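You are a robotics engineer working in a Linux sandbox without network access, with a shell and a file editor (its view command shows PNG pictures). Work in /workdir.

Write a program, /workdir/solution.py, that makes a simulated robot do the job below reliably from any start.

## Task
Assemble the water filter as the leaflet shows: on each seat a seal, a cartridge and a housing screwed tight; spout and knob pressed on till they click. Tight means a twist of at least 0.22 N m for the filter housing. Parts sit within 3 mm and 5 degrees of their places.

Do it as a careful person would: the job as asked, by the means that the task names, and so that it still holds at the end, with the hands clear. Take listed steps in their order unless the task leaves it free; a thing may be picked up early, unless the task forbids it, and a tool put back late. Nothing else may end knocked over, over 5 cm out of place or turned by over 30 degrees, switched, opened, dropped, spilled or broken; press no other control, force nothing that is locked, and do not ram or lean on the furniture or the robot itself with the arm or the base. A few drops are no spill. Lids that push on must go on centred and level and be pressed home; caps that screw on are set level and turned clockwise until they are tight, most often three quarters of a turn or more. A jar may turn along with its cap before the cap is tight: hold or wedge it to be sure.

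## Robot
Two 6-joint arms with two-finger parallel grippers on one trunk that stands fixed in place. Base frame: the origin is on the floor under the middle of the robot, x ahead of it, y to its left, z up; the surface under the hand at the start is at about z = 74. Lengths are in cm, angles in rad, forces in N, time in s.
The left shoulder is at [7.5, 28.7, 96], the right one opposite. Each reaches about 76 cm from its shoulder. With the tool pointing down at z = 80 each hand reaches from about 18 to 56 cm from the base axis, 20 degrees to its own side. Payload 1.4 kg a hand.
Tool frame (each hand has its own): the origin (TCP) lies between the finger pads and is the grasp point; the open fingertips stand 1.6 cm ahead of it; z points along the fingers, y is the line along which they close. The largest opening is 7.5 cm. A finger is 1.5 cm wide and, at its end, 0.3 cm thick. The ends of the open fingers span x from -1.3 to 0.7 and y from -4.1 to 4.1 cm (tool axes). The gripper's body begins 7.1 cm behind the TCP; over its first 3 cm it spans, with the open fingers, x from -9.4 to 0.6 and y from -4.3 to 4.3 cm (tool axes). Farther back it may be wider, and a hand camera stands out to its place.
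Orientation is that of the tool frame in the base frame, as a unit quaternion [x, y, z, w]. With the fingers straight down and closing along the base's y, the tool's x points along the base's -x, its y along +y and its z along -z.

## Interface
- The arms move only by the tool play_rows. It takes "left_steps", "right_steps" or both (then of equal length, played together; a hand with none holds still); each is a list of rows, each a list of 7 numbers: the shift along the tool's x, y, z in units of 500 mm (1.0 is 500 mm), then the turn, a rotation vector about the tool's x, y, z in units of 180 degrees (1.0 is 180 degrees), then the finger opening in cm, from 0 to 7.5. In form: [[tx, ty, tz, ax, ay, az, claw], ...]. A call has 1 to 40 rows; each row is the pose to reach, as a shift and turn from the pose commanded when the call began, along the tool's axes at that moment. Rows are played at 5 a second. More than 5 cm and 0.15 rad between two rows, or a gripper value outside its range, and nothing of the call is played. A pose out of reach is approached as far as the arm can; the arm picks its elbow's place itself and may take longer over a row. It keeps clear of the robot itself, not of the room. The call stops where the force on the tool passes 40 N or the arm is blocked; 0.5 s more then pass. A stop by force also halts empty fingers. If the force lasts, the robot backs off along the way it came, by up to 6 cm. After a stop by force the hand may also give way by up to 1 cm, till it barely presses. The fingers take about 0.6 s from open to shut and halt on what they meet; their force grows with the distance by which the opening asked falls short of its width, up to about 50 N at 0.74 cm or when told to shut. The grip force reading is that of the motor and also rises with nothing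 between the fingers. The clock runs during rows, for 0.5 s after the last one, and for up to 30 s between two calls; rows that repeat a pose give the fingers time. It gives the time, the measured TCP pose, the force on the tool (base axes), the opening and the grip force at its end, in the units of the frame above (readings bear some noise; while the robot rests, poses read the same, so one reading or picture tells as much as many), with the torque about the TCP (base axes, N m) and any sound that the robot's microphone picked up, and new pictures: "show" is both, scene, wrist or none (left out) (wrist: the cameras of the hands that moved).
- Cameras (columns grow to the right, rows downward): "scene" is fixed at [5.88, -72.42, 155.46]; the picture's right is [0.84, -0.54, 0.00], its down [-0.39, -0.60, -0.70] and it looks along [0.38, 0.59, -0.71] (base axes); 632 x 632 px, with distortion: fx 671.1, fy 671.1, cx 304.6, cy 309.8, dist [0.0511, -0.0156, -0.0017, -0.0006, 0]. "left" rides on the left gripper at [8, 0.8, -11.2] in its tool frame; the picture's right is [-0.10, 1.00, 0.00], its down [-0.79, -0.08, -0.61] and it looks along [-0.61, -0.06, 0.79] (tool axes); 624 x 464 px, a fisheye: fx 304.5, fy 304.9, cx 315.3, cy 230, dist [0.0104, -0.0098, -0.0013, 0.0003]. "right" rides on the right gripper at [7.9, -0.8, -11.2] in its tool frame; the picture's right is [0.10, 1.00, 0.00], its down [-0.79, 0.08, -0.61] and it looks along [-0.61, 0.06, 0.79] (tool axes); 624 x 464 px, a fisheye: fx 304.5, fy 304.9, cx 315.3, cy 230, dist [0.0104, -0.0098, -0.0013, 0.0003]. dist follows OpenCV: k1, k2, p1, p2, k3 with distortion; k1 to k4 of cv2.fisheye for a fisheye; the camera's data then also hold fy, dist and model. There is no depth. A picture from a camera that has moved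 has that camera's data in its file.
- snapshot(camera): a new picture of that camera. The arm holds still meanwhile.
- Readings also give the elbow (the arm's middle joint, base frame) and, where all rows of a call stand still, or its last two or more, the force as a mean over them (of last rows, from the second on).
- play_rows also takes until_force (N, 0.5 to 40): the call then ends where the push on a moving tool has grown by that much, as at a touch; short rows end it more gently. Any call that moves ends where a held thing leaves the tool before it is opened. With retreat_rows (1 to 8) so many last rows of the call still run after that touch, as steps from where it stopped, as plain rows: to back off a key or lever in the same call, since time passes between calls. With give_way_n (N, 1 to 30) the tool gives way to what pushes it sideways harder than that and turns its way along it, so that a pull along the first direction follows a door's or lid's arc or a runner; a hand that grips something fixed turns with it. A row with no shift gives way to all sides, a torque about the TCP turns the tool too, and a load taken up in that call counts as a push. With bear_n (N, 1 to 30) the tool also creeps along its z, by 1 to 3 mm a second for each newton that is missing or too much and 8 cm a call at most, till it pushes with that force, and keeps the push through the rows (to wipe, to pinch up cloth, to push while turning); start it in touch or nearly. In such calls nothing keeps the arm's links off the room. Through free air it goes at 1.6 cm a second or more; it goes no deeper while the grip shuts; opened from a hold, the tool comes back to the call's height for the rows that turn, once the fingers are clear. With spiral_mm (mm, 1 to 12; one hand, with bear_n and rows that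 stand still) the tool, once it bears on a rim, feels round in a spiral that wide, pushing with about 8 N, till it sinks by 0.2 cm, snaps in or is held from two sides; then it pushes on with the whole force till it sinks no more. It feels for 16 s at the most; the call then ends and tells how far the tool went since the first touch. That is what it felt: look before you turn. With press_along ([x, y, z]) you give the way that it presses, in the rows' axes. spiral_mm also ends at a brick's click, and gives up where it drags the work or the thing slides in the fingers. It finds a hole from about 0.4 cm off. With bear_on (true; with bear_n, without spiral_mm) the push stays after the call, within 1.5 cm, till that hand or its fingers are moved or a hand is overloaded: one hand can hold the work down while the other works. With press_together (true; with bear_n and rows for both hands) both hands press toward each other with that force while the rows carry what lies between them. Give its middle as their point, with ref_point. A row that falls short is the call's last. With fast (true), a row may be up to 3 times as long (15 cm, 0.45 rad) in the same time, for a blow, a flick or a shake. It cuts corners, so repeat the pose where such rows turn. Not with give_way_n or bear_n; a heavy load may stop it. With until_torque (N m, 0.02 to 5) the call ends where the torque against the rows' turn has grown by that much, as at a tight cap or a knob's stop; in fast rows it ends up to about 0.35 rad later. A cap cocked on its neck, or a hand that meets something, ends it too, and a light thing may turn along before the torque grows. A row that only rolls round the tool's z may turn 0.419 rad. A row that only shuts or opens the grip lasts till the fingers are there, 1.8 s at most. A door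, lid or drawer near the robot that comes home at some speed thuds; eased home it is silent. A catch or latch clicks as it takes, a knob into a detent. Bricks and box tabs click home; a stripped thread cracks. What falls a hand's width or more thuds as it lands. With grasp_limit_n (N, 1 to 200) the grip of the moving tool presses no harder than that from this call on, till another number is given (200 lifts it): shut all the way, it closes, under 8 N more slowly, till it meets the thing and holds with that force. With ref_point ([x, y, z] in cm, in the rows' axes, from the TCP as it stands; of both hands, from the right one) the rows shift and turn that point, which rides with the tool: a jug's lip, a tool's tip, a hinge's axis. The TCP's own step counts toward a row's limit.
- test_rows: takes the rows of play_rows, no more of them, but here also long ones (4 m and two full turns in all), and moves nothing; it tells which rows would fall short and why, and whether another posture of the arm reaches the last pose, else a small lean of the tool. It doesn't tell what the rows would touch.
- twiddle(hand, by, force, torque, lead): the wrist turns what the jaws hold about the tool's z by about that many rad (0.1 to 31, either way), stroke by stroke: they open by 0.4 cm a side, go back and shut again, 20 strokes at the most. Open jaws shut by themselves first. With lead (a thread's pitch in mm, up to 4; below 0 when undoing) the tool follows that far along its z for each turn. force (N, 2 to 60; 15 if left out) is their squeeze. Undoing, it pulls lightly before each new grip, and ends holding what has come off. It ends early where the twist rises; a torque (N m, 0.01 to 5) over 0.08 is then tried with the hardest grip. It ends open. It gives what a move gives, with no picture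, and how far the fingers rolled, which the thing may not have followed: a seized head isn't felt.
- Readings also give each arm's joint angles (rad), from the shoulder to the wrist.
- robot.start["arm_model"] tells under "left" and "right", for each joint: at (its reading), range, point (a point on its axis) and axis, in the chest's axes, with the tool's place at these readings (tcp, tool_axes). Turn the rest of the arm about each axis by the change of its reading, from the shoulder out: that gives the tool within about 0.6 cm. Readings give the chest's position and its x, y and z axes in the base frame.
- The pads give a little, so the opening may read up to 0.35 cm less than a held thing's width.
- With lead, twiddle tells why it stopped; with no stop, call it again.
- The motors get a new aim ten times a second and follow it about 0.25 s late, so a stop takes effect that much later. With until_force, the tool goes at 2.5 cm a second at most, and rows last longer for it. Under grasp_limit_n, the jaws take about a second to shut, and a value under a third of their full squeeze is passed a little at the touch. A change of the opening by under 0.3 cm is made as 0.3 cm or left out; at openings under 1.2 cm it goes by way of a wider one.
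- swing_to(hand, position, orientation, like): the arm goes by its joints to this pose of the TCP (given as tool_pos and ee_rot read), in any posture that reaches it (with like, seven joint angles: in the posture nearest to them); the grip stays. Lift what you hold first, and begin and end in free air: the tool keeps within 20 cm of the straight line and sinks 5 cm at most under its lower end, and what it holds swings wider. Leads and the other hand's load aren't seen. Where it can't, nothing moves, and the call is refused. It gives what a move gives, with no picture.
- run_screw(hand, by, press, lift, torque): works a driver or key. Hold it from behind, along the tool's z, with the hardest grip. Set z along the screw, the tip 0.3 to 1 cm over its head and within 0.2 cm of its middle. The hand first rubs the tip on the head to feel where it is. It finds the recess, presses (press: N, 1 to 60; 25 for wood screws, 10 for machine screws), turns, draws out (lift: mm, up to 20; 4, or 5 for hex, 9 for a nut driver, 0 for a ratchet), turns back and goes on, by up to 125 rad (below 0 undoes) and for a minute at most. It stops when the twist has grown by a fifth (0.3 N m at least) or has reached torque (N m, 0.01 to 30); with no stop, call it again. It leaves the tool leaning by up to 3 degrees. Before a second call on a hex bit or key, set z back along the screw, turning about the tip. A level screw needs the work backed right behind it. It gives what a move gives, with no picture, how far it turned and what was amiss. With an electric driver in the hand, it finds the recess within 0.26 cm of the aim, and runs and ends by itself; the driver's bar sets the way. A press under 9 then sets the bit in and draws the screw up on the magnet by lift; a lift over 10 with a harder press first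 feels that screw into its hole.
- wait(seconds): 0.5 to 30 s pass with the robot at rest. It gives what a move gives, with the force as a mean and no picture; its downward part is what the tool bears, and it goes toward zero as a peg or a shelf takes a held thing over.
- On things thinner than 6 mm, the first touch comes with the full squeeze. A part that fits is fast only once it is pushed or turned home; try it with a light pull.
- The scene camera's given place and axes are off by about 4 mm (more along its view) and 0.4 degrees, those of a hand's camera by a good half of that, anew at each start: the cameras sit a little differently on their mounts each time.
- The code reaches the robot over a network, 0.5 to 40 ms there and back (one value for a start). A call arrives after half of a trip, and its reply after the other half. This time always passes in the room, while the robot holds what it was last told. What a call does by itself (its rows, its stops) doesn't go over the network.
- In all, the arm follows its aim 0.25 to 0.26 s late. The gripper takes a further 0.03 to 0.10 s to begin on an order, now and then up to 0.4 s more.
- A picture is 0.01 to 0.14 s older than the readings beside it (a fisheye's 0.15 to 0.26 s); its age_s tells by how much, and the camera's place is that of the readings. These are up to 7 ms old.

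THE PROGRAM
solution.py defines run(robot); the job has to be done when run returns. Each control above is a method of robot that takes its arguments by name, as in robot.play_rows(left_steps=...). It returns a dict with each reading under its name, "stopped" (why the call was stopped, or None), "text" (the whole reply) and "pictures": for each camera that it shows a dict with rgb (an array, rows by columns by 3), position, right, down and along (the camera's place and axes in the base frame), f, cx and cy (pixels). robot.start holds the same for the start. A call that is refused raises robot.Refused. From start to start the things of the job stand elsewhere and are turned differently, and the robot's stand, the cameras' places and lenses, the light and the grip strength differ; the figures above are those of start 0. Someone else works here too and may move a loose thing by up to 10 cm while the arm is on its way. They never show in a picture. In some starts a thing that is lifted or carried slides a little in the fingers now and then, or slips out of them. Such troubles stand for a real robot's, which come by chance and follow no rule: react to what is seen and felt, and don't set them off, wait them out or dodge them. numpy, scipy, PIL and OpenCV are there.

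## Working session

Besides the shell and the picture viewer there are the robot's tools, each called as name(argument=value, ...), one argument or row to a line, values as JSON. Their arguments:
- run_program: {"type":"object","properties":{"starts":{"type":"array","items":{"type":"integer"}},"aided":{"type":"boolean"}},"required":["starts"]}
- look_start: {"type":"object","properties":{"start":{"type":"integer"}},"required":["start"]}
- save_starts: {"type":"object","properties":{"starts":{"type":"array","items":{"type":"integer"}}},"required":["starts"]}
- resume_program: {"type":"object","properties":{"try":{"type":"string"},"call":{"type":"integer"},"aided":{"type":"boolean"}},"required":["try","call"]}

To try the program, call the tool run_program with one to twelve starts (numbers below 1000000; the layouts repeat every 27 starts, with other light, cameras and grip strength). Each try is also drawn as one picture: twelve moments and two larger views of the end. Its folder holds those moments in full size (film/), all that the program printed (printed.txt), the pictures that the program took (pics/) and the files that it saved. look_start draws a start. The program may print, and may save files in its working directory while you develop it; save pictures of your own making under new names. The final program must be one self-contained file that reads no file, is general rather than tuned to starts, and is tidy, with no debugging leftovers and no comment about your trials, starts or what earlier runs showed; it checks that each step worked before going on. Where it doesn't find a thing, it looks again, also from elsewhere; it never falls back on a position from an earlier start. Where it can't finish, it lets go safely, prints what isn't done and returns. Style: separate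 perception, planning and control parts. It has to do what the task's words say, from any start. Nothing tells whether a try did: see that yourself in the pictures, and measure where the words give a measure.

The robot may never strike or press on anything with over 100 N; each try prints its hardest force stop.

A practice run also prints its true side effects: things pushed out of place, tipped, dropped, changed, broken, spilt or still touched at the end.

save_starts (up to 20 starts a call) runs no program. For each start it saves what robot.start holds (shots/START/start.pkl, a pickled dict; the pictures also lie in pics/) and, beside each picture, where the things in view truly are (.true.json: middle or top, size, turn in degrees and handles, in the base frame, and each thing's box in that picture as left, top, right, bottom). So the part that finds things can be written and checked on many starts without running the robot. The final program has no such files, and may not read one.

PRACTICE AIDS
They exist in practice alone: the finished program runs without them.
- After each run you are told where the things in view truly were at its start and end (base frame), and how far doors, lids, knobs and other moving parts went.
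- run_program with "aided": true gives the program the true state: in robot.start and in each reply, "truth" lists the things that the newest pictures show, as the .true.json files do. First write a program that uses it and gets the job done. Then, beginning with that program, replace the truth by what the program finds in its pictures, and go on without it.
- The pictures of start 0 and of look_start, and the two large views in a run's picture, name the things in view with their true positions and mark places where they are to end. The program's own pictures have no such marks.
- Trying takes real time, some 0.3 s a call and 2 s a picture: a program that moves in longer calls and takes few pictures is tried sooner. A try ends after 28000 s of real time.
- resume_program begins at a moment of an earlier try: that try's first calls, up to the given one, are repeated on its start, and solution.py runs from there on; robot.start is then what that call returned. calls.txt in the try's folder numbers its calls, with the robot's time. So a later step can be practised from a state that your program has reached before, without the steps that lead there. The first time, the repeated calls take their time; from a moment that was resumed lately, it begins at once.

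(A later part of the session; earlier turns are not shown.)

```bash
cd /workdir && cat src/h_control*
```

```text
# ======================================================================================
# Control: the motions of one arm
# ======================================================================================

class Arm:
    """Moves an arm by its joint angles. Poses are true ones, as far as the arm's model knows them."""

    SHAKE = 2.2 * DEAD_BAND * [1, 1, -1, 1, 1, 1]

    def __init__(self, robot, side):
        self.robot, self.side, self.reading = robot, side, robot.start
        self.model = ArmModel(robot.start, side)
        self.aim, self.opening = self.joints, WIDEST
        self.load, self.grip = None, None       # the thing in the hand, and its pose in the tool's frame
        self.held_width, self.open_width = None, None
        self.clicks = 0

    @property
    def joints(self):
        return self.model.motor_state(self.reading)

    @property
    def tool(self):
        return self.model.tool(self.joints)

    @property
    def command(self):
        return self.model.tool(self.aim)

    @property
    def holds(self):
        return abs(self.reading[self.side + "_opening"] - self.held_width) < 0.3

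    @property
    def twist(self):
        """The torque about the upright with which the work resists a clockwise turn (N m)."""
        return self.reading[self.side + "_ft_torque"][2]

    @property
    def load_balls(self):
        if self.load is None:
            return NO_LOAD
        return np.c_[apply(self.grip, self.load.kind.balls[:, :3]), self.load.kind.balls[:, 3]]

    @property
    def grasp(self):
        return grasps([(inv(self.grip), self.held_width, self.open_width, 0.0)])

    def play(self, path, opening=None, may_stop=False, show="none", **options):
        """Plays a list of postures and tells why that ended early, if it may and did."""
        self.opening = self.opening if opening is None else float(opening)
        for first in range(0, len(path), 40):
            part = np.array(path[first:first + 40])
            moves = inv(self.model.nominal.tool(self.aim)) @ self.model.nominal.tool(part)
            rows = np.c_[moves[:, :3, 3] / 50, rotvec(moves[:, :3, :3]) / np.pi, np.full(len(part), self.opening)]
            try:
                self.reading = self.robot.play_rows(**{self.side + "_steps": rows.tolist()}, **options,
                                                    show=show if first + 40 >= len(path) else "none")
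            except self.robot.Refused as refusal:
                raise Mishap(f"a move was refused: {refusal}") from None
            self.clicks += any(sound in str(self.reading.get("heard")) for sound in ("snap", "click"))
            stop = self.reading["stopped"] or ("out of reach" if "out of reach" in self.reading["text"] else None)
            self.aim = self.joints if stop else part[-1]
            if stop and not may_stop:
                raise Mishap(f"the {self.side} arm stopped: {stop}")
            if stop:
                return stop
        return None

    def line(self, *tools, step=2.0):
        """The postures that lead straight from pose to pose."""
        poses = []
        for a, b in itertools.pairwise((self.command,) + tools):
            distance, angle = gap(a, b)
            poses += list(between(a, b, int(max(distance / step, angle / 0.1)) + 1))
        path, margin = self.model.solve(np.array(poses))
        if margin.min() < min(self.model.solve(self.command)[1], 0) - 0.02:
            raise Mishap(f"a pose is beyond the {self.side} arm's reach")
        return list(path)

    def shaken(self, path):
        """A path followed by a fading shake, which frees the joints from their friction."""
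        end = path[-1] if path else self.aim
        return path + [end + self.SHAKE * (1 - i / 6) * (-1) ** i for i in range(6)] + [end, end]

    def settle(self, path, **options):
        """Comes to rest in free air, exactly at the end of a path."""
        self.play(self.shaken(path), **options)
        self.aim = self.joints

    def reach(self, *tools, step=1.2, **options):
        """Goes straight through poses and makes sure that nothing kept the hand from the last."""
        self.play(self.shaken(self.line(*tools, step=step)), **options)
        if gap(self.tool, tools[-1])[0] > 0.9:
            raise Mishap(f"something is in the way of the {self.side} hand")
        self.aim = self.joints

    def slide(self, *tools, step=0.4):
        """Goes through poses in light touch with something; a tremble keeps the joints from sticking."""
        path = self.line(*tools, step=step)
        self.play([q + 0.6 * self.SHAKE * (-1) ** i for i, q in enumerate(path)] + path[-1:] * 2)

    def shut(self, width, squeeze):
        """Grips something of a known width."""
        self.held_width, self.open_width = width, self.opening
        self.play([self.aim] * 2, 0, grasp_limit_n=squeeze)
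        if not self.holds:
            raise Mishap(f"the {self.side} hand missed its grip")

    def release(self):
        """Takes the strain off what is gripped and opens the fingers."""
        if abs(self.joints - self.aim).max() > 1.5 * DEG:
            self.play(paced(self.model, [self.aim, self.joints]), may_stop=True)
        self.play([self.aim] * 2, self.open_width, may_stop=True)
        self.load = None

    def withdraw(self, tool):
        """Goes straight to a pose to get clear, as far as the arm's reach allows."""
        path, margin = self.model.solve(between(self.command, tool, int(gap(self.command, tool)[0] / 1.5) + 2))
        path = list(path[:max(np.cumprod(margin > -0.02).sum(), 1)])
        self.play(path + path[-1:], may_stop=True)

    def press(self, force, point):
        """Builds up a force on a point and takes it back at once."""
        q, model = self.joints, self.model
        lever = model.nominal.tool(q)[:3, 3] + point - model.tool(q)[:3, 3]
        push = model.nominal.jacobian(q, lever)[:3].T @ force / STIFFNESS
        ramp = paced(model, [self.aim, q + push], 1.8, 0.06)
        if len(ramp) > 19:
            ramp = paced(model, [self.aim, q + push], 3.5, 0.12)
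        self.play(ramp + ramp[::-1] + [q], may_stop=True)


# ======================================================================================
# Control: travelling and looking
# ======================================================================================

class Rig:
    """The two arms and the cameras. One arm works at a time, while the other waits at its side."""

    def __init__(self, robot):
        self.robot, self.world = robot, World()
        self.arms = {side: Arm(robot, side) for side in SIDES}
        self.models = {side: arm.model for side, arm in self.arms.items()}
        self.eyes = Eyes(robot.start, self.models)

    @property
    def busy(self):
        """The arm that moved last."""
        return max(self.arms.values(), key=lambda arm: arm.reading["time"])

    def mate(self, arm):
        return next(other for other in self.arms.values() if other is not arm)

    def obstacles(self, arm):
        mate = self.mate(arm)
        return self.world.solids(arm.load) + arm_solids(mate.model, mate.joints)

    def route(self, arm, tool):
        goal, margin = arm.model.solve(tool)
        if margin < -0.02:
            raise Mishap(f"a pose is beyond the {arm.side} arm's reach")
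        opening = arm.held_width if arm.load else arm.opening
        return paced(arm.model, plan_transit(arm.model, arm.aim, goal, opening, arm.load_balls, self.obstacles(arm)))

    def park(self, arm):
        if gap(arm.tool, parking(arm.side))[0] > 3:
            arm.play(self.route(arm, parking(arm.side)))

    def travel(self, arm, tool, opening=None):
        """Takes a hand to a pose, sets its fingers there and gives its camera's view."""
        self.park(self.mate(arm))
        path = self.route(arm, tool)
        if opening is not None and opening != arm.opening:
            arm.play(path)
            path = []
        arm.settle(path, opening=opening, show="wrist")
        return self.look(arm)

    def look(self, arm):
        """The view in an arm's latest picture. A part in the hand is measured in it, and masked."""
        view = self.eyes.view(arm.side, arm.reading["pictures"][arm.side], arm.reading)
        if arm.load:
            if not arm.holds:
                raise Mishap(f"the {arm.load.kind.name} has slipped from the hand")
            arm.grip = fit_held(self.world, view, arm.load, arm.grip)
            arm.load.pose = view.tool @ arm.grip
            view.cover([solid.surface(0.15) for solid in arm.load.solids])
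        return view

    def views(self, arm, target, subject=None, like=None, opening=None, distance=12.0):
        """Views of a point from up to three places, with the arm near the tool pose `like`."""
        self.park(self.mate(arm))
        posture = arm.aim if like is None else arm.model.solve(like)[0]
        screens = [solid for thing in self.world.all(LOOSE, FITTED) if thing not in (subject, self.world.base)
                   for solid in thing.solids]
        eyes = []
        for _ in range(3):
            price, tool = plan_view(arm.model, target, distance, posture, self.obstacles(arm), screens,
                                    arm.load_balls, eyes)
            if not np.isfinite(price):
                raise Mishap(f"the {arm.side} hand finds no place to look from")
            view = self.travel(arm, tool, opening)
            eyes.append(view.eye)
            yield view

    def tour(self, shift=(0, 0, 0)):
        """Views of the whole table from both hands and, last, from the scene camera."""
        views = []
        for arm in self.arms.values():
            views += [self.travel(arm, tool, WIDEST) for tool in survey_poses(arm.model, shift)]
        self.park(self.busy)
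        picture = self.robot.snapshot(camera="scene")["pictures"]["scene"]
        return views + [self.eyes.view("scene", picture, self.busy.reading)]

    def survey(self):
        """Finds the filter base, calibrates the arms on it and charts the table."""
        start = self.robot.start
        views = [self.eyes.view(side, start["pictures"][side], start) for side in SIDES]
        for shift in SURVEY_SHIFTS:
            *more, scene = self.tour(shift)
            views += more
            if sight := first_sight(self.models, views, scene):
                break
        else:
            raise Mishap("the filter base was not found")
        self.world.place_base(calibrate(list(self.models.values()), *sight))
        aim_scene(scene, self.world.base.pose)
        for view in views:
            view.camera = self.models[view.side].camera(view.joints)
        chart = chart_of(self.world, views + [scene])
        complete(self.world, chart)
        map_table(self.world, chart)

    def search(self, kind):
        """Looks for things of a kind round where they were last, then over the whole table."""
        world, known = self.world, len(self.world.all(LOOSE, kind=kind))
        for thing in world.all(LOST, kind=kind):
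            arm = self.arms[SIDES[int(thing.centre[1] < 0)]]
            for view in itertools.islice(self.views(arm, thing.centre, distance=20), 2):
                review(world, view)
                if len(world.all(LOOSE, kind=kind)) > known:
                    return
        for shift in SURVEY_SHIFTS[::-1]:
            views = self.tour(shift)
            aim_scene(views[-1], world.base.pose, world.blockers(world.base))
            complete(world, chart_of(world, views))
            if len(world.all(LOOSE, kind=kind)) > known:
                return
```

```bash
cd /workdir && cat src/d2_find* src/d3_follow*
```

```text
# ======================================================================================
# Perception: finding and following the things
# ======================================================================================

WOOD_RGB = np.array([140.0, 100, 68])
HANDS = {"left": 1, "right": -1}


class Chart:
    """The table from above: for each colour and height, the share of the views that show it there."""

    def __init__(self, views, centre=(55, 0), half=(45, 70), cell=0.5):
        self.views, self.cell = views, cell
        x, y = [c + np.arange(-h, h + cell / 2, cell) for c, h in zip(centre, half)]
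        self.points = np.stack(np.meshgrid(x, y, [TABLE], indexing="ij"), -1)[:, :, 0]
        self.labels = [view.colours() for view in views]
        self.allowed = np.ones(self.points.shape[:2], bool)
        self.in_reach = norm(abs(self.points[..., :2]) - [7.5, 28.7]) < 78
        self.pixels = {}

    def share(self, colour, height):
        level = round(2 * height) / 2
        if level not in self.pixels:
            self.pixels[level] = [np.int16(np.clip(view.project(self.points + level * Z).round(), -1, 9999))
                                  for view in self.views]
        labels = np.array([cv2.remap(image, pixels, None, cv2.INTER_NEAREST)
                           for image, pixels in zip(self.labels, self.pixels[level])])
        return np.float32((labels & colour > 0).sum(0) / ((labels > 0).sum(0) + min(0.1 * len(labels), 0.5)))

    def explain(self, thing):
        """Takes a known thing out of the views, so that it is neither found again nor in the way."""
        if thing.kind in (SEAL_REST, HOLDER):
            return
        hulls = [solid.surface(0.3) for solid in thing.solids]
        kept = {SEAL: 0, BASE: RED | BLUE}.get(thing.kind, RED)       # a seal or the knob may lie on it
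        for view, labels in zip(self.views, self.labels):
            labels[view.silhouette(hulls) & (labels & kept == 0)] = 0

    def disc(self, diameter):
        return cv2.getStructuringElement(cv2.MORPH_ELLIPSE, (int(diameter / self.cell) | 1,) * 2)

    def off_table(self):
        """The wide areas that are not table: floor, walls and the leaflet."""
        foreign = cv2.medianBlur(np.uint8(self.share(FOREIGN, 0) > 0.55), 5)
        return cv2.morphologyEx(foreign, cv2.MORPH_OPEN, np.ones((25, 25), np.uint8)) > 0

    def matcher(self, colour, solids):
        """For any turn, a map of how well a coloured piece's section fits there and stands out from its surround."""
        height = np.mean([solid.frame[2, 3] for solid in solids])
        radius = max(norm(solid.surface(0)[:, :2]).max() for solid in solids)
        belt = max(1.2, max(solid.half[:2].min() for solid in solids) * 0.7)
        size = int((radius + belt + 1) / self.cell)
        steps = np.arange(-size, size + 1) * self.cell
        grid = np.stack(np.meshgrid(steps, steps, height + np.array([-0.4, 0, 0.4]), indexing="ij"), -1)
        distance = np.min([solid.distance(grid) for solid in solids], (0, 3))
        inside, around = [np.float32(m / m.sum()) for m in (distance < 0.12, (distance > 0.85) & (distance < 0.85 + belt))]
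        share = self.share(colour, height)
        spill = share + 0.3 * (self.share(SEEN, height) == 0).astype(np.float32)
        share, spill = [cv2.GaussianBlur(m, (0, 0), (belt - 0.9) / 2 / self.cell) for m in (share, spill)]
        return lambda yaw: cv2.filter2D(share, -1, spun(inside, yaw)) - cv2.filter2D(spill, -1, spun(around, yaw))

    def candidates(self, kind, count):
        """The poses at rest that agree best with a kind's colours, and their scores."""
        found = []
        for rest, floor in itertools.product(kind.rests, kind.floors):
            bonus = 0.12 * (kind in (KNOB, *CARTRIDGES) and rest[2, 2] > 0.9 and not floor)
            rest = shifted(rest, floor * Z - apply(rest, kind.centre) * [1, 1, 0])
            matchers = [self.matcher(colour, [solid.moved(rest) for solid in solids]) for colour, solids in kind.paints]
            for yaw in [0] if kind.round and rest[2, 2] > 0.9 else np.arange(0, 360, 10):
                score = self.allowed * self.in_reach * np.mean([matcher(yaw) for matcher in matchers], 0)
                for _ in range(2):
                    _, best, _, peak = cv2.minMaxLoc(score)
                    found.append((best + bonus * (best > 0.1), pose(rz(yaw * DEG), self.points[peak[::-1]]) @ rest))
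                    cv2.circle(score, peak, int(3 / self.cell), 0, -1)
        chosen = []
        for score, T in sorted(found, key=lambda f: -f[0]):
            if len(chosen) < count and score > 0.12 and not any(alike(kind, T, other) for _, other in chosen):
                chosen.append((score, T))
        return [(score, T) for score, T in chosen if score > chosen[0][0] - 0.25]


def spun(pattern, degrees):
    middle = (len(pattern) - 1) / 2
    return cv2.warpAffine(pattern, cv2.getRotationMatrix2D((middle, middle), float(degrees), 1), pattern.shape)


def alike(kind, A, B):
    shift = apply(A, kind.centre) - apply(B, kind.centre)
    angle = angle_between(A[:3, 2], B[:3, 2]) if kind.round else gap(A, B)[1]
    return norm(shift[:2]) < (6 if kind is BASE else 2) and abs(shift[2]) < 0.7 and angle < 25 * DEG


def fit_resting(view, kind, guess, blockers, search=0.0):
    """The pose of a thing that lies near a guess, after a coarse search as far as asked."""
    frame = pose(p=apply(guess, kind.centre))
    pixel = norm(frame[:3, 3] - view.eye) / view.f
    if search:
        swing = 0 if kind.round and abs(guess[2, 2]) > 0.9 else 0.14
        step = max(4 * pixel, search / 7)
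        poses = variations(guess, frame, (0, 0, swing, search, search, 0), (1, 1, 0.07, step, step, 1))
        guess = best_of(view, kind.outline, guess, poses, step / pixel)[0]
        frame = pose(p=apply(guess, kind.centre))
    tilt = 0.08 if kind is SPOUT else 0.015
    widths = (9, 6, 4, 3, 2) if pixel < 0.09 else (6, 4, 3, 2)
    return fit_pose(view, kind.outline, guess, (tilt, tilt, 0.15, 0.8, 0.8, 0.3), widths, frame, blockers)


def share_in_view(view, thing, blockers):
    points = thing.kind.outline(apply(inv(thing.pose), view.eye)).moved(thing.pose).points
    return (view.shows(points) & ~hidden(points, view.eye, blockers)).mean()


def rests_under_seals(world):
    """Likely poses of the seal rest, with scores: the seals lie along it, one of them on its middle."""
    places = [seal.pose[:3, 3] for seal in world.all(LOOSE, kind=SEAL)]
    return [(0.4, pose(rz(heading(b - a)), [a[0], a[1], TABLE])) for a, b in itertools.permutations(places, 2)]


def find(world, chart, kind):
    """The best supported thing of a kind that the views show besides the known things, if any."""
    best, least = None, 0.8
    guesses = chart.candidates(kind, 8 if kind is SPOUT else 4)
    for score, guess in guesses + (rests_under_seals(world) if kind is SEAL_REST else []):
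        thing = Thing(kind, guess)
        blockers = world.blockers(thing)
        sharpness = [share_in_view(view, thing, blockers) ** 2 * view.f / norm(thing.centre - view.eye)
                     for view in chart.views]
        fits = [fit_resting(chart.views[i], kind, guess, blockers) for i in np.argsort(sharpness)[::-1][:3]]
        fits = [fit for fit in fits if fit.in_view > 0.3]
        if fits:
            centres = np.array([apply(fit.pose, kind.centre) for fit in fits])
            scatter = norm(centres - np.median(centres, 0))
            merit = score + np.mean([fit.support for fit in fits]) - 0.15 * scatter.mean()
            fit = fits[np.argmax([fit.support for fit in fits] - 0.2 * scatter)]
            twin = any(alike(kind, fit.pose, other.pose) for other in world.all(LOOSE, FITTED, kind=kind))
            if merit > least and fit.support > kind.sure and not twin:
                best, least = Thing(kind, fit.pose), merit
    return best


def chart_of(world, views):
    chart = Chart(views)
    for thing in world.all(LOOSE, FITTED):
        chart.explain(thing)
    chart.allowed = ~chart.off_table()
    return chart


def complete(world, chart):
    """Adds the things that the world lacks, as far as the chart shows them; tells whether there were any."""
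    added = False
    for kind in INVENTORY:
        while world.lacks(kind) and (thing := find(world, chart, kind)):
            world.add(thing)
            chart.explain(thing)
            added = True
    return added


def map_table(world, chart):
    """Notes where the leaflet stands and how far the table reaches."""
    beyond = chart.points[~chart.allowed]
    beyond = beyond[(beyond[:, 0] > world.base.pose[0, 3]) & (abs(beyond[:, 1]) < 45)]
    if len(beyond):
        foot = beyond[beyond[:, 0] < beyond[:, 0].min() + 7]
        leaflet = box((0, 12), (foot[:, 1].min() - 1, foot[:, 1].max() + 1), (0, 32))
        world.walls = FURNITURE + [leaflet.moved(pose(ry(15 * DEG), [foot[:, 0].min(), 0, TABLE]))]
    foreign = cv2.morphologyEx(np.uint8(chart.share(FOREIGN, 0) > 0.55), cv2.MORPH_OPEN, chart.disc(3))
    world.table = chart.points[::4, ::4][cv2.dilate(foreign, chart.disc(13))[::4, ::4] == 0]


def levelled(base):
    return pose(rz(heading(base[:3, 0])), [base[0, 3], base[1, 3], BASE_LEVEL])


def fit_base(view, guess, blockers, tilt, shift, width):
    """The filter base near a guess. Its near side shows two edges, so either may lead the way."""
    frame, spread, fits = pose(p=guess[:3, 3]), [tilt] * 3 + [shift] * 3, []
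    for outline, reach in itertools.product((base_body_outline, deck_outline), (width, width / 2)):
        rough = fit_pose(view, outline, guess, spread, (reach, 0.7 * reach, 5), frame, blockers).pose
        fits.append(fit_pose(view, base_outline, guess, spread, (6, 4, 3, 2), frame,
                             [*blockers, *Thing(BASE, rough).solids[1:]], rough))
        if fits[-1].support > 0.9:
            break
    return max(fits, key=lambda fit: fit.support)


def find_base(view, near, radius, blockers=()):
    """The filter base within some distance of a place, in a view whose camera may be several degrees off."""
    chart = Chart([view], near[:2], (radius + 22, radius + 22), 1.0)
    chart.allowed = norm(chart.points[..., :2] - near[:2]) < radius
    best = None
    for _, guess in chart.candidates(BASE, 4):
        fit = fit_base(view, guess, blockers, 0.06, 2.0, 18)
        if fit.in_view > 0.4 and fit.support > (best.support if best else 0.75):
            best = fit
        if best and best.support > 0.9:
            break
    return best


def first_sight(models, views, scene):
    """Finds the filter base and notes each arm's sightings of it; gives its place and the doubt in it, or None."""
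    chart = Chart(views + [scene], cell=1.0)
    chart.allowed = abs(chart.points[..., 1]) < 45
    for _, guess in chart.candidates(BASE, 6):
        fits = {view: fit for view in views if (fit := find_base(view, guess[:3, 3], 10))}
        if len(fits) > 1:
            break
    else:
        return None
    base = levelled(max(fits.values(), key=lambda fit: fit.support * fit.in_view).pose)
    for view, fit in fits.items():
        if gap(fit.pose, base)[1] < 0.4:
            note_sighting(models[view.side], view, fit)
    base = calibrate(list(models.values()), base, 10)
    for view in views:
        view.camera = models[view.side].camera(view.joints)
        if view not in fits:
            note_sighting(models[view.side], view, fit_base(view, base, (), 0.03, 1.5, 14))
    fit = fit_base(scene, base, (), 0.02, 1.5, 16)
    if fit.support > 0.55 and fit.in_view > 0.5:
        ray = fit.pose[:3, 3] - scene.eye
        return levelled(shifted(fit.pose, ray / ray[2] * (BASE_LEVEL - fit.pose[2, 3]))), 0.6
    return base, 5


def note_sighting(model, view, fit):
    if fit.support > 0.8 and fit.in_view > 0.4:
        noise = np.linalg.inv(fit.information) + np.diag([0.003] * 3 + [0.12] * 3) ** 2
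        model.sightings.append((view.joints, inv(view.camera) @ fit.pose, np.linalg.cholesky(np.linalg.inv(noise)).T))


def aim_scene(scene, base, blockers=()):
    """Shifts the scene camera to where it sees the filter base at its known place."""
    fit = fit_base(scene, base, blockers, 0.005, 0.8, 12)
    if fit.support > 0.55 and fit.in_view > 0.3:
        scene.camera = shifted(scene.camera, base[:3, 3] - fit.pose[:3, 3])


def calibrate(models, anchor, doubt):
    """Fits the errors of the arms to their sightings of the filter base; gives its place near the anchor."""
    def placed(x):
        return shifted(anchor @ pose(rz(x[2] * DEG)), [x[0], x[1], 0])

    def residual(x):
        misses = [x[:3] / doubt]
        for model, parameters in zip(models, x[3:].reshape(len(models), -1)):
            model.set_parameters(parameters)
            misses += [(parameters - model.PRIOR) / model.SPREAD, model.misses(placed(x)).ravel()]
        return np.concatenate(misses)

    x = np.concatenate([np.zeros(3)] + [model.parameters for model in models])
    while True:
        x = gauss_newton(residual, x, 3)
        residual(x)
        sizes = [norm(model.misses(placed(x))) for model in models]
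        worst = np.argmax([size.max(initial=0) for size in sizes])
        if sizes[worst].max(initial=0) < 8:
            return placed(x)
        del models[worst].sightings[np.argmax(sizes[worst])]


class Eyes:
    """Turns the robot's pictures into views, with each camera's colours and mount set right."""

    def __init__(self, start, models):
        self.models, self.gains = models, {}
        for side, model in models.items():
            view = View(start["pictures"][side], model.mount)
            fit = fit_pose(view, partial(finger_outline, HANDS[side]), pose(), [0.005] * 3 + [0.25] * 3,
                           (14, 8, 5, 3, 2), view.camera)
            if fit.support > 0.6:
                model.mount = inv(fit.pose) @ model.mount

    def view(self, name, picture, reading):
        joints = {side: model.motor_state(reading) for side, model in self.models.items()}
        arms = [solid for side in SIDES if side != name for solid in arm_solids(self.models[side], joints[side])]
        if name in SIDES:
            model = self.models[name]
            tool = model.tool(joints[name])
            hulls = [apply(tool, hull) for hull in gripper_hulls(HANDS[name], reading[name + "_opening"])]
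            view = View(picture, model.camera(joints[name]), gripper=hulls, arms=arms)
            view.side, view.joints, view.tool = name, joints[name], tool
        else:
            view = View(picture, camera_pose(picture), arms=arms)
        if name not in self.gains:
            self.gains[name] = wood_gain(view)
        view.gain = self.gains[name]
        return view


def wood_gain(view):
    """The factors for red, green and blue that give the table its usual colour."""
    points = box_corners(np.arange(30, 70), np.arange(-45, 45), [TABLE])
    rgb = view.sample(view.rgb, view.project(points))[view.shows(points)] + 1.0
    wood = rgb[(abs(np.log(rgb[:, 0] / rgb[:, 1]) - 0.38) < 0.27) & (abs(np.log(rgb[:, 1] / rgb[:, 2]) - 0.5) < 0.42)]
    return np.float32(WOOD_RGB / np.median(wood, 0) if len(wood) > 50 else np.ones(3))


def follow(world, view, thing):
    """The pose of a loose thing as a view shows it, or None if it isn't about where it was."""
    for search in (0, 1.5):
        fit = fit_resting(view, thing.kind, thing.pose, world.blockers(thing), search)
        if fit.support > thing.kind.sure + 0.15 * (search == 0) and fit.in_view > 0.25:
            return fit.pose
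    return None


def sift(world, views, spout, guess, frame, spread):
    """The pose of the lying spout that fits some views best, and how well it does (up to about 1).

    Its thin, shiny tube shows many false edges, so a cloud of poses is narrowed down step by step.
    """
    def placed(x):
        return frame @ pose(rot(x[..., :3] * spread[:3]), x[..., 3:] * spread[3:]) @ inv(frame) @ guess

    random, mean, scatter = np.random.default_rng(0), np.zeros(6), np.eye(6)
    for reach in (0.9, 0.7, 0.55, 0.45, 0.4, 0.35, 0.35):
        x, T = random.multivariate_normal(mean, scatter, 500), placed(mean)
        scores = np.mean([view.rank(lying_spout_outline(T[2, :3], apply(inv(T), view.eye)), placed(x),
                                    reach * view.f / norm(frame[:3, 3] - view.eye)) for view in views], 0)
        best = x[np.argsort(scores - 0.004 * dot(x, x))[-40:]]
        mean, scatter = best.mean(0), 1.3 * np.cov(best.T)
    shares = [share_in_view(view, Thing(SPOUT, placed(mean)), world.blockers(spout)) for view in views]
    return placed(mean), scores.max() / max(np.mean(shares), 0.5)


def triangulate(world, views):
    """Settles the pose of the spout, which may lie askew and on either side. One view tells little of depth."""
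    for spout in world.all(LOOSE, LOST, kind=SPOUT):
        fits = [sift(world, views, spout, T, T @ pose(p=8 * Z), (0.07, 0.07, 0.3, 0.8, 0.6, 1.0))
                for T in (spout.pose, spout.pose @ pose(rz(np.pi)))]
        T, score = max(fits, key=lambda fit: fit[1])
        spout.pose, spout.state = (T, LOOSE) if score > 0.68 else (spout.pose, LOST)


def follow_spout(world, view, spout):
    """The pose of the triangulated spout as one view shows it, or None."""
    T, score = sift(world, [view], spout, spout.pose, pose(p=spout.centre), (0.001, 0.001, 0.02, 0.5, 0.5, 0.01))
    return T if score > 0.6 else None


def sight_base(world, view, known=None):
    """The filter base as a view shows it, or None. A sighting from nearly the same place may be given."""
    blockers = world.blockers(world.base)
    if known is not None:
        fit = fit_pose(view, base_outline, known, [0.004] * 3 + [0.2] * 3, (7, 4, 3, 2), pose(p=known[:3, 3]),
                       blockers + Thing(BASE, known).solids[1:])
        if fit.support > 0.7:
            return fit.pose
    fit = fit_base(view, world.base.pose, blockers, 0.012, 0.7, 16)
    if fit.support < 0.7:
        fit = find_base(view, world.base.pose[:3, 3], 13)
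    if fit is None:
        return None
    distance, angle = gap(levelled(fit.pose), world.base.pose)
    if fit.in_view > 0.3 and (distance > 1.2 or angle > 2.5 * DEG):
        world.place_base(levelled(fit.pose))
    return fit.pose


def review(world, view):
    """Checks all that a view should show and seeks what is lacking; tells whether anything has changed."""
    before = world.base.pose
    if share_in_view(view, world.base, world.blockers(world.base)) > 0.45:
        sight_base(world, view)
    changed = world.base.pose is not before
    for thing in world.all(LOOSE):
        if norm(thing.centre - view.eye) < 42 and share_in_view(view, thing, world.blockers(thing)) > 0.6:
            seen = follow(world, view, thing)
            if seen is None:
                thing.state, changed = LOST, True
            elif norm(apply(seen, thing.kind.centre) - thing.centre) > 1.2:
                thing.pose, changed = seen, True
    if any(world.lacks(kind) for kind in INVENTORY):
        changed |= complete(world, chart_of(world, [view]))
    return changed


def fit_held(world, view, thing, grip):
    """The pose of a held part in the tool's frame. Between the pads it may have slid and swung."""
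    kind, pads = thing.kind, view.tool @ pose(p=1.0 * Z)
    guess = thing.pose = view.tool @ grip
    if kind is SEAL:
        spread, searches = (0.15, 0.12, 0.15, 0.3, 0.25, 0.3), (((0.2, 0.2, 0, 0.7, 0, 0.7), 0.17),)
    elif kind in (KNOB, SPOUT):      # too little of these shows to tell more than a slide along their length
        along = grip[:3, 2] if kind is KNOB else np.cross(Y, grip[:3, 1])
        pads = pads @ pose(ry(np.arctan2(along[0], along[2])))
        spread, searches = (0.001, 0.001, 0.001, 0.003, 0.06, 0.2), ()
    else:
        spread = (0.001, 0.001, 0.001, 0.3, 0.06, 0.3)
        searches = ((0, 0, 0, 0.7, 0, 0.7), 0.12), ((0, 0.2, 0, 0.7, 0, 0.7), 0.3)
    blockers = world.blockers(thing)
    fit = fit_pose(view, kind.outline, guess, spread, (9, 6, 4, 3, 2), pads, blockers)
    for spans, margin in searches:
        if fit.support < kind.sure + 0.3:
            starts = variations(guess, pads, spans, (0.2, 0.2, 1, 0.7, 1, 0.7))
            slid = best_fit(view, kind.outline, starts, np.maximum(spread, 0.3 * np.array(spans)), pads, blockers)
            fit = slid if slid.support > fit.support + margin else fit
    return inv(view.tool) @ fit.pose if fit.support > kind.sure - 0.1 else grip


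def fit_seated(world, view, site, base):
    """The pose, in the filter base's frame, of the part on a site; None if the view shows none there."""
    thing, frame = site.thing, site.pose(base, site.rest)
    guess = base @ inv(world.base.pose) @ thing.pose
    blockers = [solid.moved(base @ inv(world.base.pose)) for solid in world.blockers(thing)]
    outline = site.kind.outline
    if site.kind is SEAL:
        hanging = [pose(ry(tilt * DEG), [offset, 0, lift + 2.85 * np.sin(tilt * DEG)])
                   for tilt in (0, 6, 12, 18, 24) for offset in (0, 0.4, 0.8, 1.2, 1.6) for lift in (0, 0.35, 0.7, 1.1)]
        poses, spread = (frame @ pose(ROUND)[:, None] @ np.array(hanging)).reshape(-1, 4, 4), [0.1] * 3 + [0.3] * 3
        starts = poses[np.argsort(view.rank(outline(apply(inv(guess), view.eye)), poses, 3))[-12:]]
    else:
        starts = variations(guess, frame, (0, 0, 0, 0, 0, 1.2), (1, 1, 1, 1, 1, 0.4))
        spread = (0.004, 0.004, 0.002, 0.05, 0.05, 0.3)
    fit = fit_pose(view, outline, guess, spread, (6, 4, 3, 2), frame, blockers)
    other = best_fit(view, outline, starts, spread, frame, blockers)
    if other.support > fit.support + 0.05:
        fit = other
    return inv(base) @ fit.pose if fit.support > 0.42 else None


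def tube_scores(view, poses):
    """For many poses of the spout: how far the colour changes at its tube's edges, and not just outside them."""
    soft, (spine, way), scores = cv2.GaussianBlur(view.rgb, (0, 0), 0.7), SPOUT_SPINE, []
    for batch in np.array_split(inv(view.camera) @ poses, 1 + len(poses) // 2000):
        points = apply(batch, spine)
        side, pixel = unit(np.cross(way @ np.swapaxes(batch[:, :3, :3], 1, 2), points)), norm(points)[..., None] / view.f
        pixels = view.pixels(np.array([[points + s * side * (0.4 + k * pixel) for s in (1, -1)] for k in (-1.3, 1.3, 3.9)]))
        steps = np.minimum(norm(np.diff(view.sample(soft, pixels).astype(np.float32), axis=0)) / 28, 1)
        scores.append(((steps[0] - 0.8 * steps[1]) * (view.sample(view.free, pixels).min(0) > 250)).mean((0, 2)))
    return np.concatenate(scores)


def hook_heading(sightings, site, expected):
    """How the spout is turned on its stub, by views and the base's pose in each; None if they show no spout."""
    turns = np.radians(np.arange(-180, 180, 1.2))
    plays = variations(pose(), pose(), (0.015, 0.015, 0, 0, 0, 0.15), (0.005, 0.005, 1, 1, 1, 0.15))
    poses = (plays @ pose(rz(expected + turns))[:, None]).reshape(-1, 4, 4)
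    scores = np.array([tube_scores(view, site.pose(base, site.rest) @ poses).reshape(len(turns), -1)
                       for view, base in sightings], float)
    odds = np.exp(scores / 0.02).sum(2).prod(0) * (np.exp(-0.5 * (turns / (4 * DEG)) ** 2) + 0.01)
    best = odds.argmax()
    odds *= abs(wrap(turns - turns[best])) < 4 * DEG
    turn = turns[best] + odds @ wrap(turns - turns[best]) / odds.sum()
    return expected + turn if scores[:, best].max(1).mean() > 0.28 else None
```

```bash
cd /workdir && cat src/i_skills*
```

```text
# ======================================================================================
# Control: handling the parts
# ======================================================================================

SEATED = 0.55                       # a part that stands no higher than this over its rest is on its site
CIRCLE = np.vstack([0 * X, spokes(18), spokes(18)[:4], 0 * X])
# Aims for finding a peg, outward from the shoulder and sideways. On a peg's top the soft arm skids outward.
PECKS = np.array([(-0.2, 0), (-0.25, 0.38), (-0.25, -0.38), (0.25, 0), (-0.75, 0), (-0.75, 0.4), (-0.75, -0.4),
                  (0.25, 0.4), (0.25, -0.4), (-0.25, 0.75), (-0.25, -0.75)])
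TIGHT = 0.5                         # N m: over twice what is asked, and half of what drags the base along
PRESS_FORCES = (22, 28, 34)


def take_hold(arm, tool, width, squeeze):
    """Goes in from before a part and grips it, or comes out again; gives the shift of the part along the pads."""
    arm.open_width = arm.opening
    try:
        arm.reach(backed(tool, STANDOFF - 1), tool)
        short = (inv(arm.tool) @ tool)[:3, 3]
        arm.shut(width, squeeze)
    except Mishap:
        let_go(arm)
        raise
    return pose(p=short * [1, 0, 1])


def let_go(arm):
    arm.release()
    arm.withdraw(backed(arm.command))


def pick_up(rig, leg, view):
    """Takes a part that a view has just shown, after a last look from close by."""
    arm, thing, world = rig.arms[leg.side], leg.thing, rig.world
    grasp = inv(thing.pose) @ shifted(leg.take, -0.25 * (thing.kind is SPOUT) * Z)      # well under its thin tube
    locate = follow_spout if thing.kind is SPOUT else follow
    seen = locate(world, view, thing)
    thing.pose = thing.pose if seen is None else seen
    view = rig.travel(arm, backed(thing.pose @ grasp))
    near = locate(world, view, thing)
    if near is None and (seen is None or share_in_view(view, thing, world.blockers(thing)) > 0.4):
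        thing.state = LOST
        raise Mishap(f"the {thing.kind.name} is not where it was")
    if near is not None:
        before, thing.pose = thing.centre, near
        if norm(thing.centre - before) > 1.5:
            raise Mishap(f"the {thing.kind.name} has moved")
    grip = take_hold(arm, thing.pose @ grasp, leg.width, thing.kind.squeeze) @ inv(grasp)
    arm.load, arm.grip, thing.state = thing, grip, HELD
    arm.settle(arm.line(shifted(arm.command, leg.lift * Z), step=1.2), show="wrist")
    rig.look(arm)


def set_down(rig, arm, leg):
    """Leaves the held part on the table."""
    thing, place = arm.load, leg.leave @ arm.grip
    rig.travel(arm, shifted(leg.leave, LIFT * Z))
    tool = place @ inv(arm.grip)
    arm.play(arm.shaken(arm.line(shifted(tool, 1.5 * Z), shifted(tool, -0.35 * Z), step=0.7)))
    thing.pose, thing.state = place, LOOSE
    let_go(arm)


def base_nearby(rig, arm, base):
    """The filter base as the hand sees it from close by; an earlier sighting where too little of it shows."""
    view = rig.look(arm)
    seen = sight_base(rig.world, view, base)
    if seen is None and share_in_view(view, rig.world.base, rig.world.blockers(rig.world.base)) < 0.4:
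        return base
    if seen is None or gap(seen, base)[0] > 1.2:
        raise Mishap("the filter base has moved")
    return seen


def steer(rig, arm, base, goal):
    """Brings the held part by sight to a goal that is given for a pose of the base; gives that pose."""
    for _ in range(3):
        arm.reach(goal(base), show="wrist")
        base = base_nearby(rig, arm, base)
        if norm((arm.tool @ arm.grip - goal(base) @ arm.grip)[:3, 3]) < 0.22:
            break
    return base


def hook_seal(rig, arm, leg, base):
    """Hooks the held seal's far side over its neck and draws it in, so that it can drop."""
    def goal(pull, height, base):
        return hooking(leg.leave, arm.grip, leg.stop.site.pose(base, NECK_TOP), pull, height)

    rig.travel(arm, goal(-0.4, 2.4, base))
    base = steer(rig, arm, base_nearby(rig, arm, base), partial(goal, -0.4, 0.35))
    arm.play(arm.shaken(arm.line(goal(-0.35, -0.05, base), step=0.2)))
    arm.play(arm.shaken(arm.line(goal(0.35, -0.05, base), step=0.2)))


def hover(leg, grip, height, base):
    """The tool's pose that holds a part upright over its site."""
    return aligned(leg.leave, grip, leg.stop.site.pose(base, height))


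def held_offset(arm, site, base):
    """Where the held part is: its way off the site's axis, and its height over the site's rest."""
    offset = (arm.tool @ arm.grip - site.pose(base, site.rest))[:3, 3]
    height = offset @ base[:3, 2]
    return offset - height * base[:3, 2], height


def slip_over_peg(rig, arm, leg, base):
    """Lowers the held part in short steps as far as it follows; if it meets the peg's top, tries a little aside."""
    site = leg.stop.site
    outward = unit((leg.leave[:3, 3] - arm.model.true.origin) * [1, 1, 0])
    for aside in PECKS @ [outward, np.cross(Z, outward)]:
        base = steer(rig, arm, base, lambda base: shifted(hover(leg, arm.grip, site.entry + 0.45, base), aside))
        start, height, before = arm.command, held_offset(arm, site, base)[1], np.inf
        top = height
        while before - height > 0.25:
            arm.play(arm.shaken(arm.line(shifted(start, (max(height - 0.6, -0.4) - top) * base[:3, 2]), step=0.3)))
            before, (off_axis, height) = height, held_offset(arm, site, base)
        if height < SEATED and norm(off_axis) < 1:
            return
        arm.withdraw(shifted(arm.tool, (top - height) * base[:3, 2]))
    raise BadGrip(f"the {site.kind.name} does not go on")


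def set_on_neck(rig, arm, leg, base):
    """Lowers the held housing over its cartridge, and circles it on the neck so that it drops into the thread."""
    site = leg.stop.site
    arm.reach(*[hover(leg, arm.grip, site.entry + height, base) for height in (0.5, -1.5)])
    base = steer(rig, arm, base, lambda base: hover(leg, arm.grip, site.rest + 1.1, base))
    seat = hover(leg, arm.grip, site.rest - 0.3, base)
    arm.play(arm.shaken(arm.line(seat, step=0.4)))
    for radius in (0.55, 0.85):
        pressed = shifted(seat, (held_offset(arm, site, base)[1] - 0.3) * base[:3, 2])
        arm.slide(*shifted(pressed, radius * CIRCLE))
        arm.play(arm.shaken(arm.line(shifted(seat, held_offset(arm, site, base)[0]), step=0.4)))
        if held_offset(arm, site, base)[1] < SEATED:
            return
    raise BadGrip("the housing does not go on")


def put_on(rig, arm, leg, base):
    """Leaves the held part on its site."""
    site, thing = leg.stop.site, arm.load
    try:
        if site.kind is SEAL:
            hook_seal(rig, arm, leg, base)
        else:
            rig.travel(arm, hover(leg, arm.grip, site.entry + 1.5, base))
            (set_on_neck if site.kind is HOUSING else slip_over_peg)(rig, arm, leg, base_nearby(rig, arm, base))
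    except Mishap:
        rise = site.entry + 2 - (inv(base) @ arm.tool @ arm.grip)[2, 3]
        if rise > 0 and arm.holds:
            arm.withdraw(shifted(arm.tool, rise * Z))
        raise
    turn = heading((inv(base) @ thing.pose)[:3, 0])
    thing.pose = site.pose(rig.world.base.pose, site.rest) @ pose(rz(turn))
    thing.state, site.thing = FITTED, thing
    let_go(arm)


def seek_missing(rig, site):
    """Looks elsewhere for a part that does not show on its site; gives the mishap."""
    world, thing = rig.world, site.thing
    thing.state, known = LOST, list(world.things)
    rig.search(thing.kind)
    found = [other for other in world.all(LOOSE, kind=thing.kind) if other not in known]
    if any(norm((other.centre - thing.centre)[:2]) > 2 for other in found):
        site.thing = None
        return Mishap(f"the {thing.kind.name} has left its site")
    world.things = [other for other in world.things if other is not thing and other not in found] + [thing]
    thing.state = FITTED
    return Mishap(f"the {thing.kind.name} is not to be seen on its site")


def inspect(rig, arm, site, like=None, opening=None):
    """The pose of a site's part in the frame of the filter base, and that of the base as the hand sees it."""
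    for view in rig.views(arm, site.thing.centre, site.thing, like, opening, distance=10):
        base = sight_base(rig.world, view)
        if base is not None and (seated := fit_seated(rig.world, view, site, base)) is not None:
            return seated, base
    raise seek_missing(rig, site)


def take_back(rig, site, seated):
    """Counts a site's part as loose again."""
    thing, site.thing = site.thing, None
    thing.pose, thing.state = rig.world.base.pose @ seated, LOOSE
    raise Mishap(f"the {thing.kind.name} sits badly")


def confirm_seated(rig, arm, site, like=None, opening=None):
    """Makes sure that a round part is down on its site; gives the base's pose as the hand sees it."""
    seated, base = inspect(rig, arm, site, like, opening)
    if seated[2, 3] > site.rest + SEATED + 0.15 * (site.kind is HOUSING):
        take_back(rig, site, seated)
    site.thing.pose = site.pose(rig.world.base.pose, seated[2, 3])
    return base


def confirm_spout(rig, arm, site, like, opening):
    """Makes sure that the spout stands on its stub and notes how it is turned; gives the base's pose."""
    world, thing = rig.world, site.thing
    views = rig.views(arm, apply(thing.pose, BEND), thing, like, WIDEST, distance=9)
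    sightings = [(view, base) for view in views if (base := sight_base(world, view)) is not None]
    if not sightings:
        raise Mishap("the filter base is not in sight")
    turn = hook_heading(sightings, site, heading((inv(world.base.pose) @ thing.pose)[:3, 0]))
    if turn is None:
        raise seek_missing(rig, site)
    thing.pose = site.pose(world.base.pose, site.rest) @ pose(rz(turn))
    arm.play([arm.aim] * 2, opening)
    return sightings[0][1]


def settle_seal(rig, arm, site):
    """Sees to it that a seal lies flat round its neck. If not, it is pushed in and drawn down by turns."""
    push = None
    for _ in range(8):
        seated, base = inspect(rig, arm, site)
        offset, tilt = (seated[:3, 3] - site.spot) * [1, 1, 0], seated[:3, 2] * [1, 1, 0]
        if seated[2, 3] < site.rest + 0.25 and norm(offset) < 0.35 and norm(tilt) < 5 * DEG:
            return
        push = norm(offset) > 0.5 if push is None else not push
        low_side = unit(base[:3, :3] @ (tilt if norm(tilt) > 6 * DEG else offset) * [1, 1, 0])
        side, stations = (low_side, PUSH_IN) if push else (-low_side, DRAW_DOWN)
        price, tools = plan_touch(arm.model, site.pose(base, DECK)[:3, 3], side, stations, rig.world.solids(site.thing))
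        if np.isfinite(price):
            rig.travel(arm, tools[0], opening=0)
            arm.reach(tools[1])
            arm.slide(tools[2], step=0.2)
            if not push:
                arm.press(-7 * base[:3, 2], apply(arm.tool, 1.6 * Z))
            arm.slide(*tools[3:-1], step=0.2)
            arm.withdraw(tools[-1])
    take_back(rig, site, seated)


def best_stroke(rig, thing, angle):
    strokes = [plan_stroke(model, thing, angle, rig.world.solids(thing)) for model in rig.models.values()]
    if not any(strokes):
        raise Mishap(f"neither hand can get at the {thing.kind.name}")
    return min(filter(None, strokes), key=lambda stroke: stroke.price)


def begin_stroke(rig, stroke, base, squeeze):
    """Grips a part on its site at the start of a stroke; gives the stroke's poses and the base's."""
    arm, tools = rig.arms[stroke.side], inv(rig.world.base.pose) @ stroke.tools
    rig.travel(arm, backed(base @ tools[0]))
    base = base_nearby(rig, arm, base)
    take_hold(arm, base @ tools[0], stroke.width, squeeze)
    return base @ tools, base


def turn_once(arm, path):
    """Turns the gripped housing through a stroke or till it is tight; gives the rest of the stroke."""
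    stop = arm.play(path[1:] + path[-1:], may_stop=True, until_torque=0.3)
    if stop and "torque" not in stop:
        raise Mishap(f"the {arm.side} arm stopped: {stop}")
    rest = path[1 + np.argmin(norm(path - arm.joints)):] if stop else []
    while rest and arm.twist < TIGHT:
        arm.play(paced(arm.model, [arm.aim, rest.pop(0)]))
    return rest


def screw_tight(rig, arm, site):
    """Turns a housing clockwise, stroke by stroke, till it is down on its seal and tight."""
    thing = site.thing
    stroke = best_stroke(rig, thing, -2 * np.pi)
    arm, squeeze = rig.arms[stroke.side], 30
    base = confirm_seated(rig, arm, site, stroke.tools[0], stroke.opening)
    tools, _ = begin_stroke(rig, stroke, base, squeeze)
    try:
        sunk = site.rest - (inv(rig.world.base.pose) @ thing.pose)[2, 3]
        if sunk > 0.3:      # it may have dropped past the start of its thread
            arm.slide(shifted(tools[0], (sunk + 0.6) * Z), shifted(tools[0], (sunk - 0.2) * Z), step=0.15)
            arm.release()
            arm.settle(arm.line(tools[0]))
            arm.shut(stroke.width, squeeze)
        path = list(arm.model.solve(tools)[0])
        for _ in range(int(9 * np.pi / stroke.angle) + 2):
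            done = len(path) - len(turn_once(arm, path))
            if arm.twist >= TIGHT:
                break
            squeeze = min(squeeze + 4 * (arm.twist > 0.3), 42)
            arm.release()
            arm.settle(path[:done - 1][::-1])
            arm.shut(stroke.width, squeeze)
        else:
            raise Mishap("the housing does not get tight")
    finally:
        let_go(arm)
    thing.pose = site.pose(rig.world.base.pose, HOUSING_HOME)
    if inspect(rig, arm, site)[0][2, 3] > HOUSING_HOME + 0.35:
        raise Mishap("the housing binds before it is home")


def press_home(rig, arm, site):
    """Presses the knob or the spout on till it clicks; the spout is swung to its place before that."""
    thing, confirm = site.thing, confirm_spout if site.kind is SPOUT else confirm_seated
    for _ in range(8):
        stroke = best_stroke(rig, thing, swivel(rig.world, thing))
        arm = rig.arms[stroke.side]
        base = confirm(rig, arm, site, stroke.tools[0], stroke.opening)
        angle = swivel(rig.world, thing)
        stroke = plan_stroke(arm.model, thing, angle, rig.world.solids(thing))
        if stroke is None:
            continue
        tools, base = begin_stroke(rig, stroke, base, 200)
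        clicks = arm.clicks
        try:
            if angle:
                arm.play(arm.shaken(list(arm.model.solve(tools[1:])[0])))
                thing.pose = stroke.tools[-1] @ inv(stroke.tools[0]) @ thing.pose
            if abs(angle) < 12 * DEG and abs(swivel(rig.world, thing)) < 2 * DEG:
                for force in PRESS_FORCES:
                    arm.press(-force * base[:3, 2], site.pose(base, site.rest + 1)[:3, 3])
                    if arm.clicks > clicks:
                        return
                raise Mishap(f"the {thing.kind.name} does not click")
        finally:
            let_go(arm)
    raise Mishap(f"the {thing.kind.name} does not come round to its place")
```

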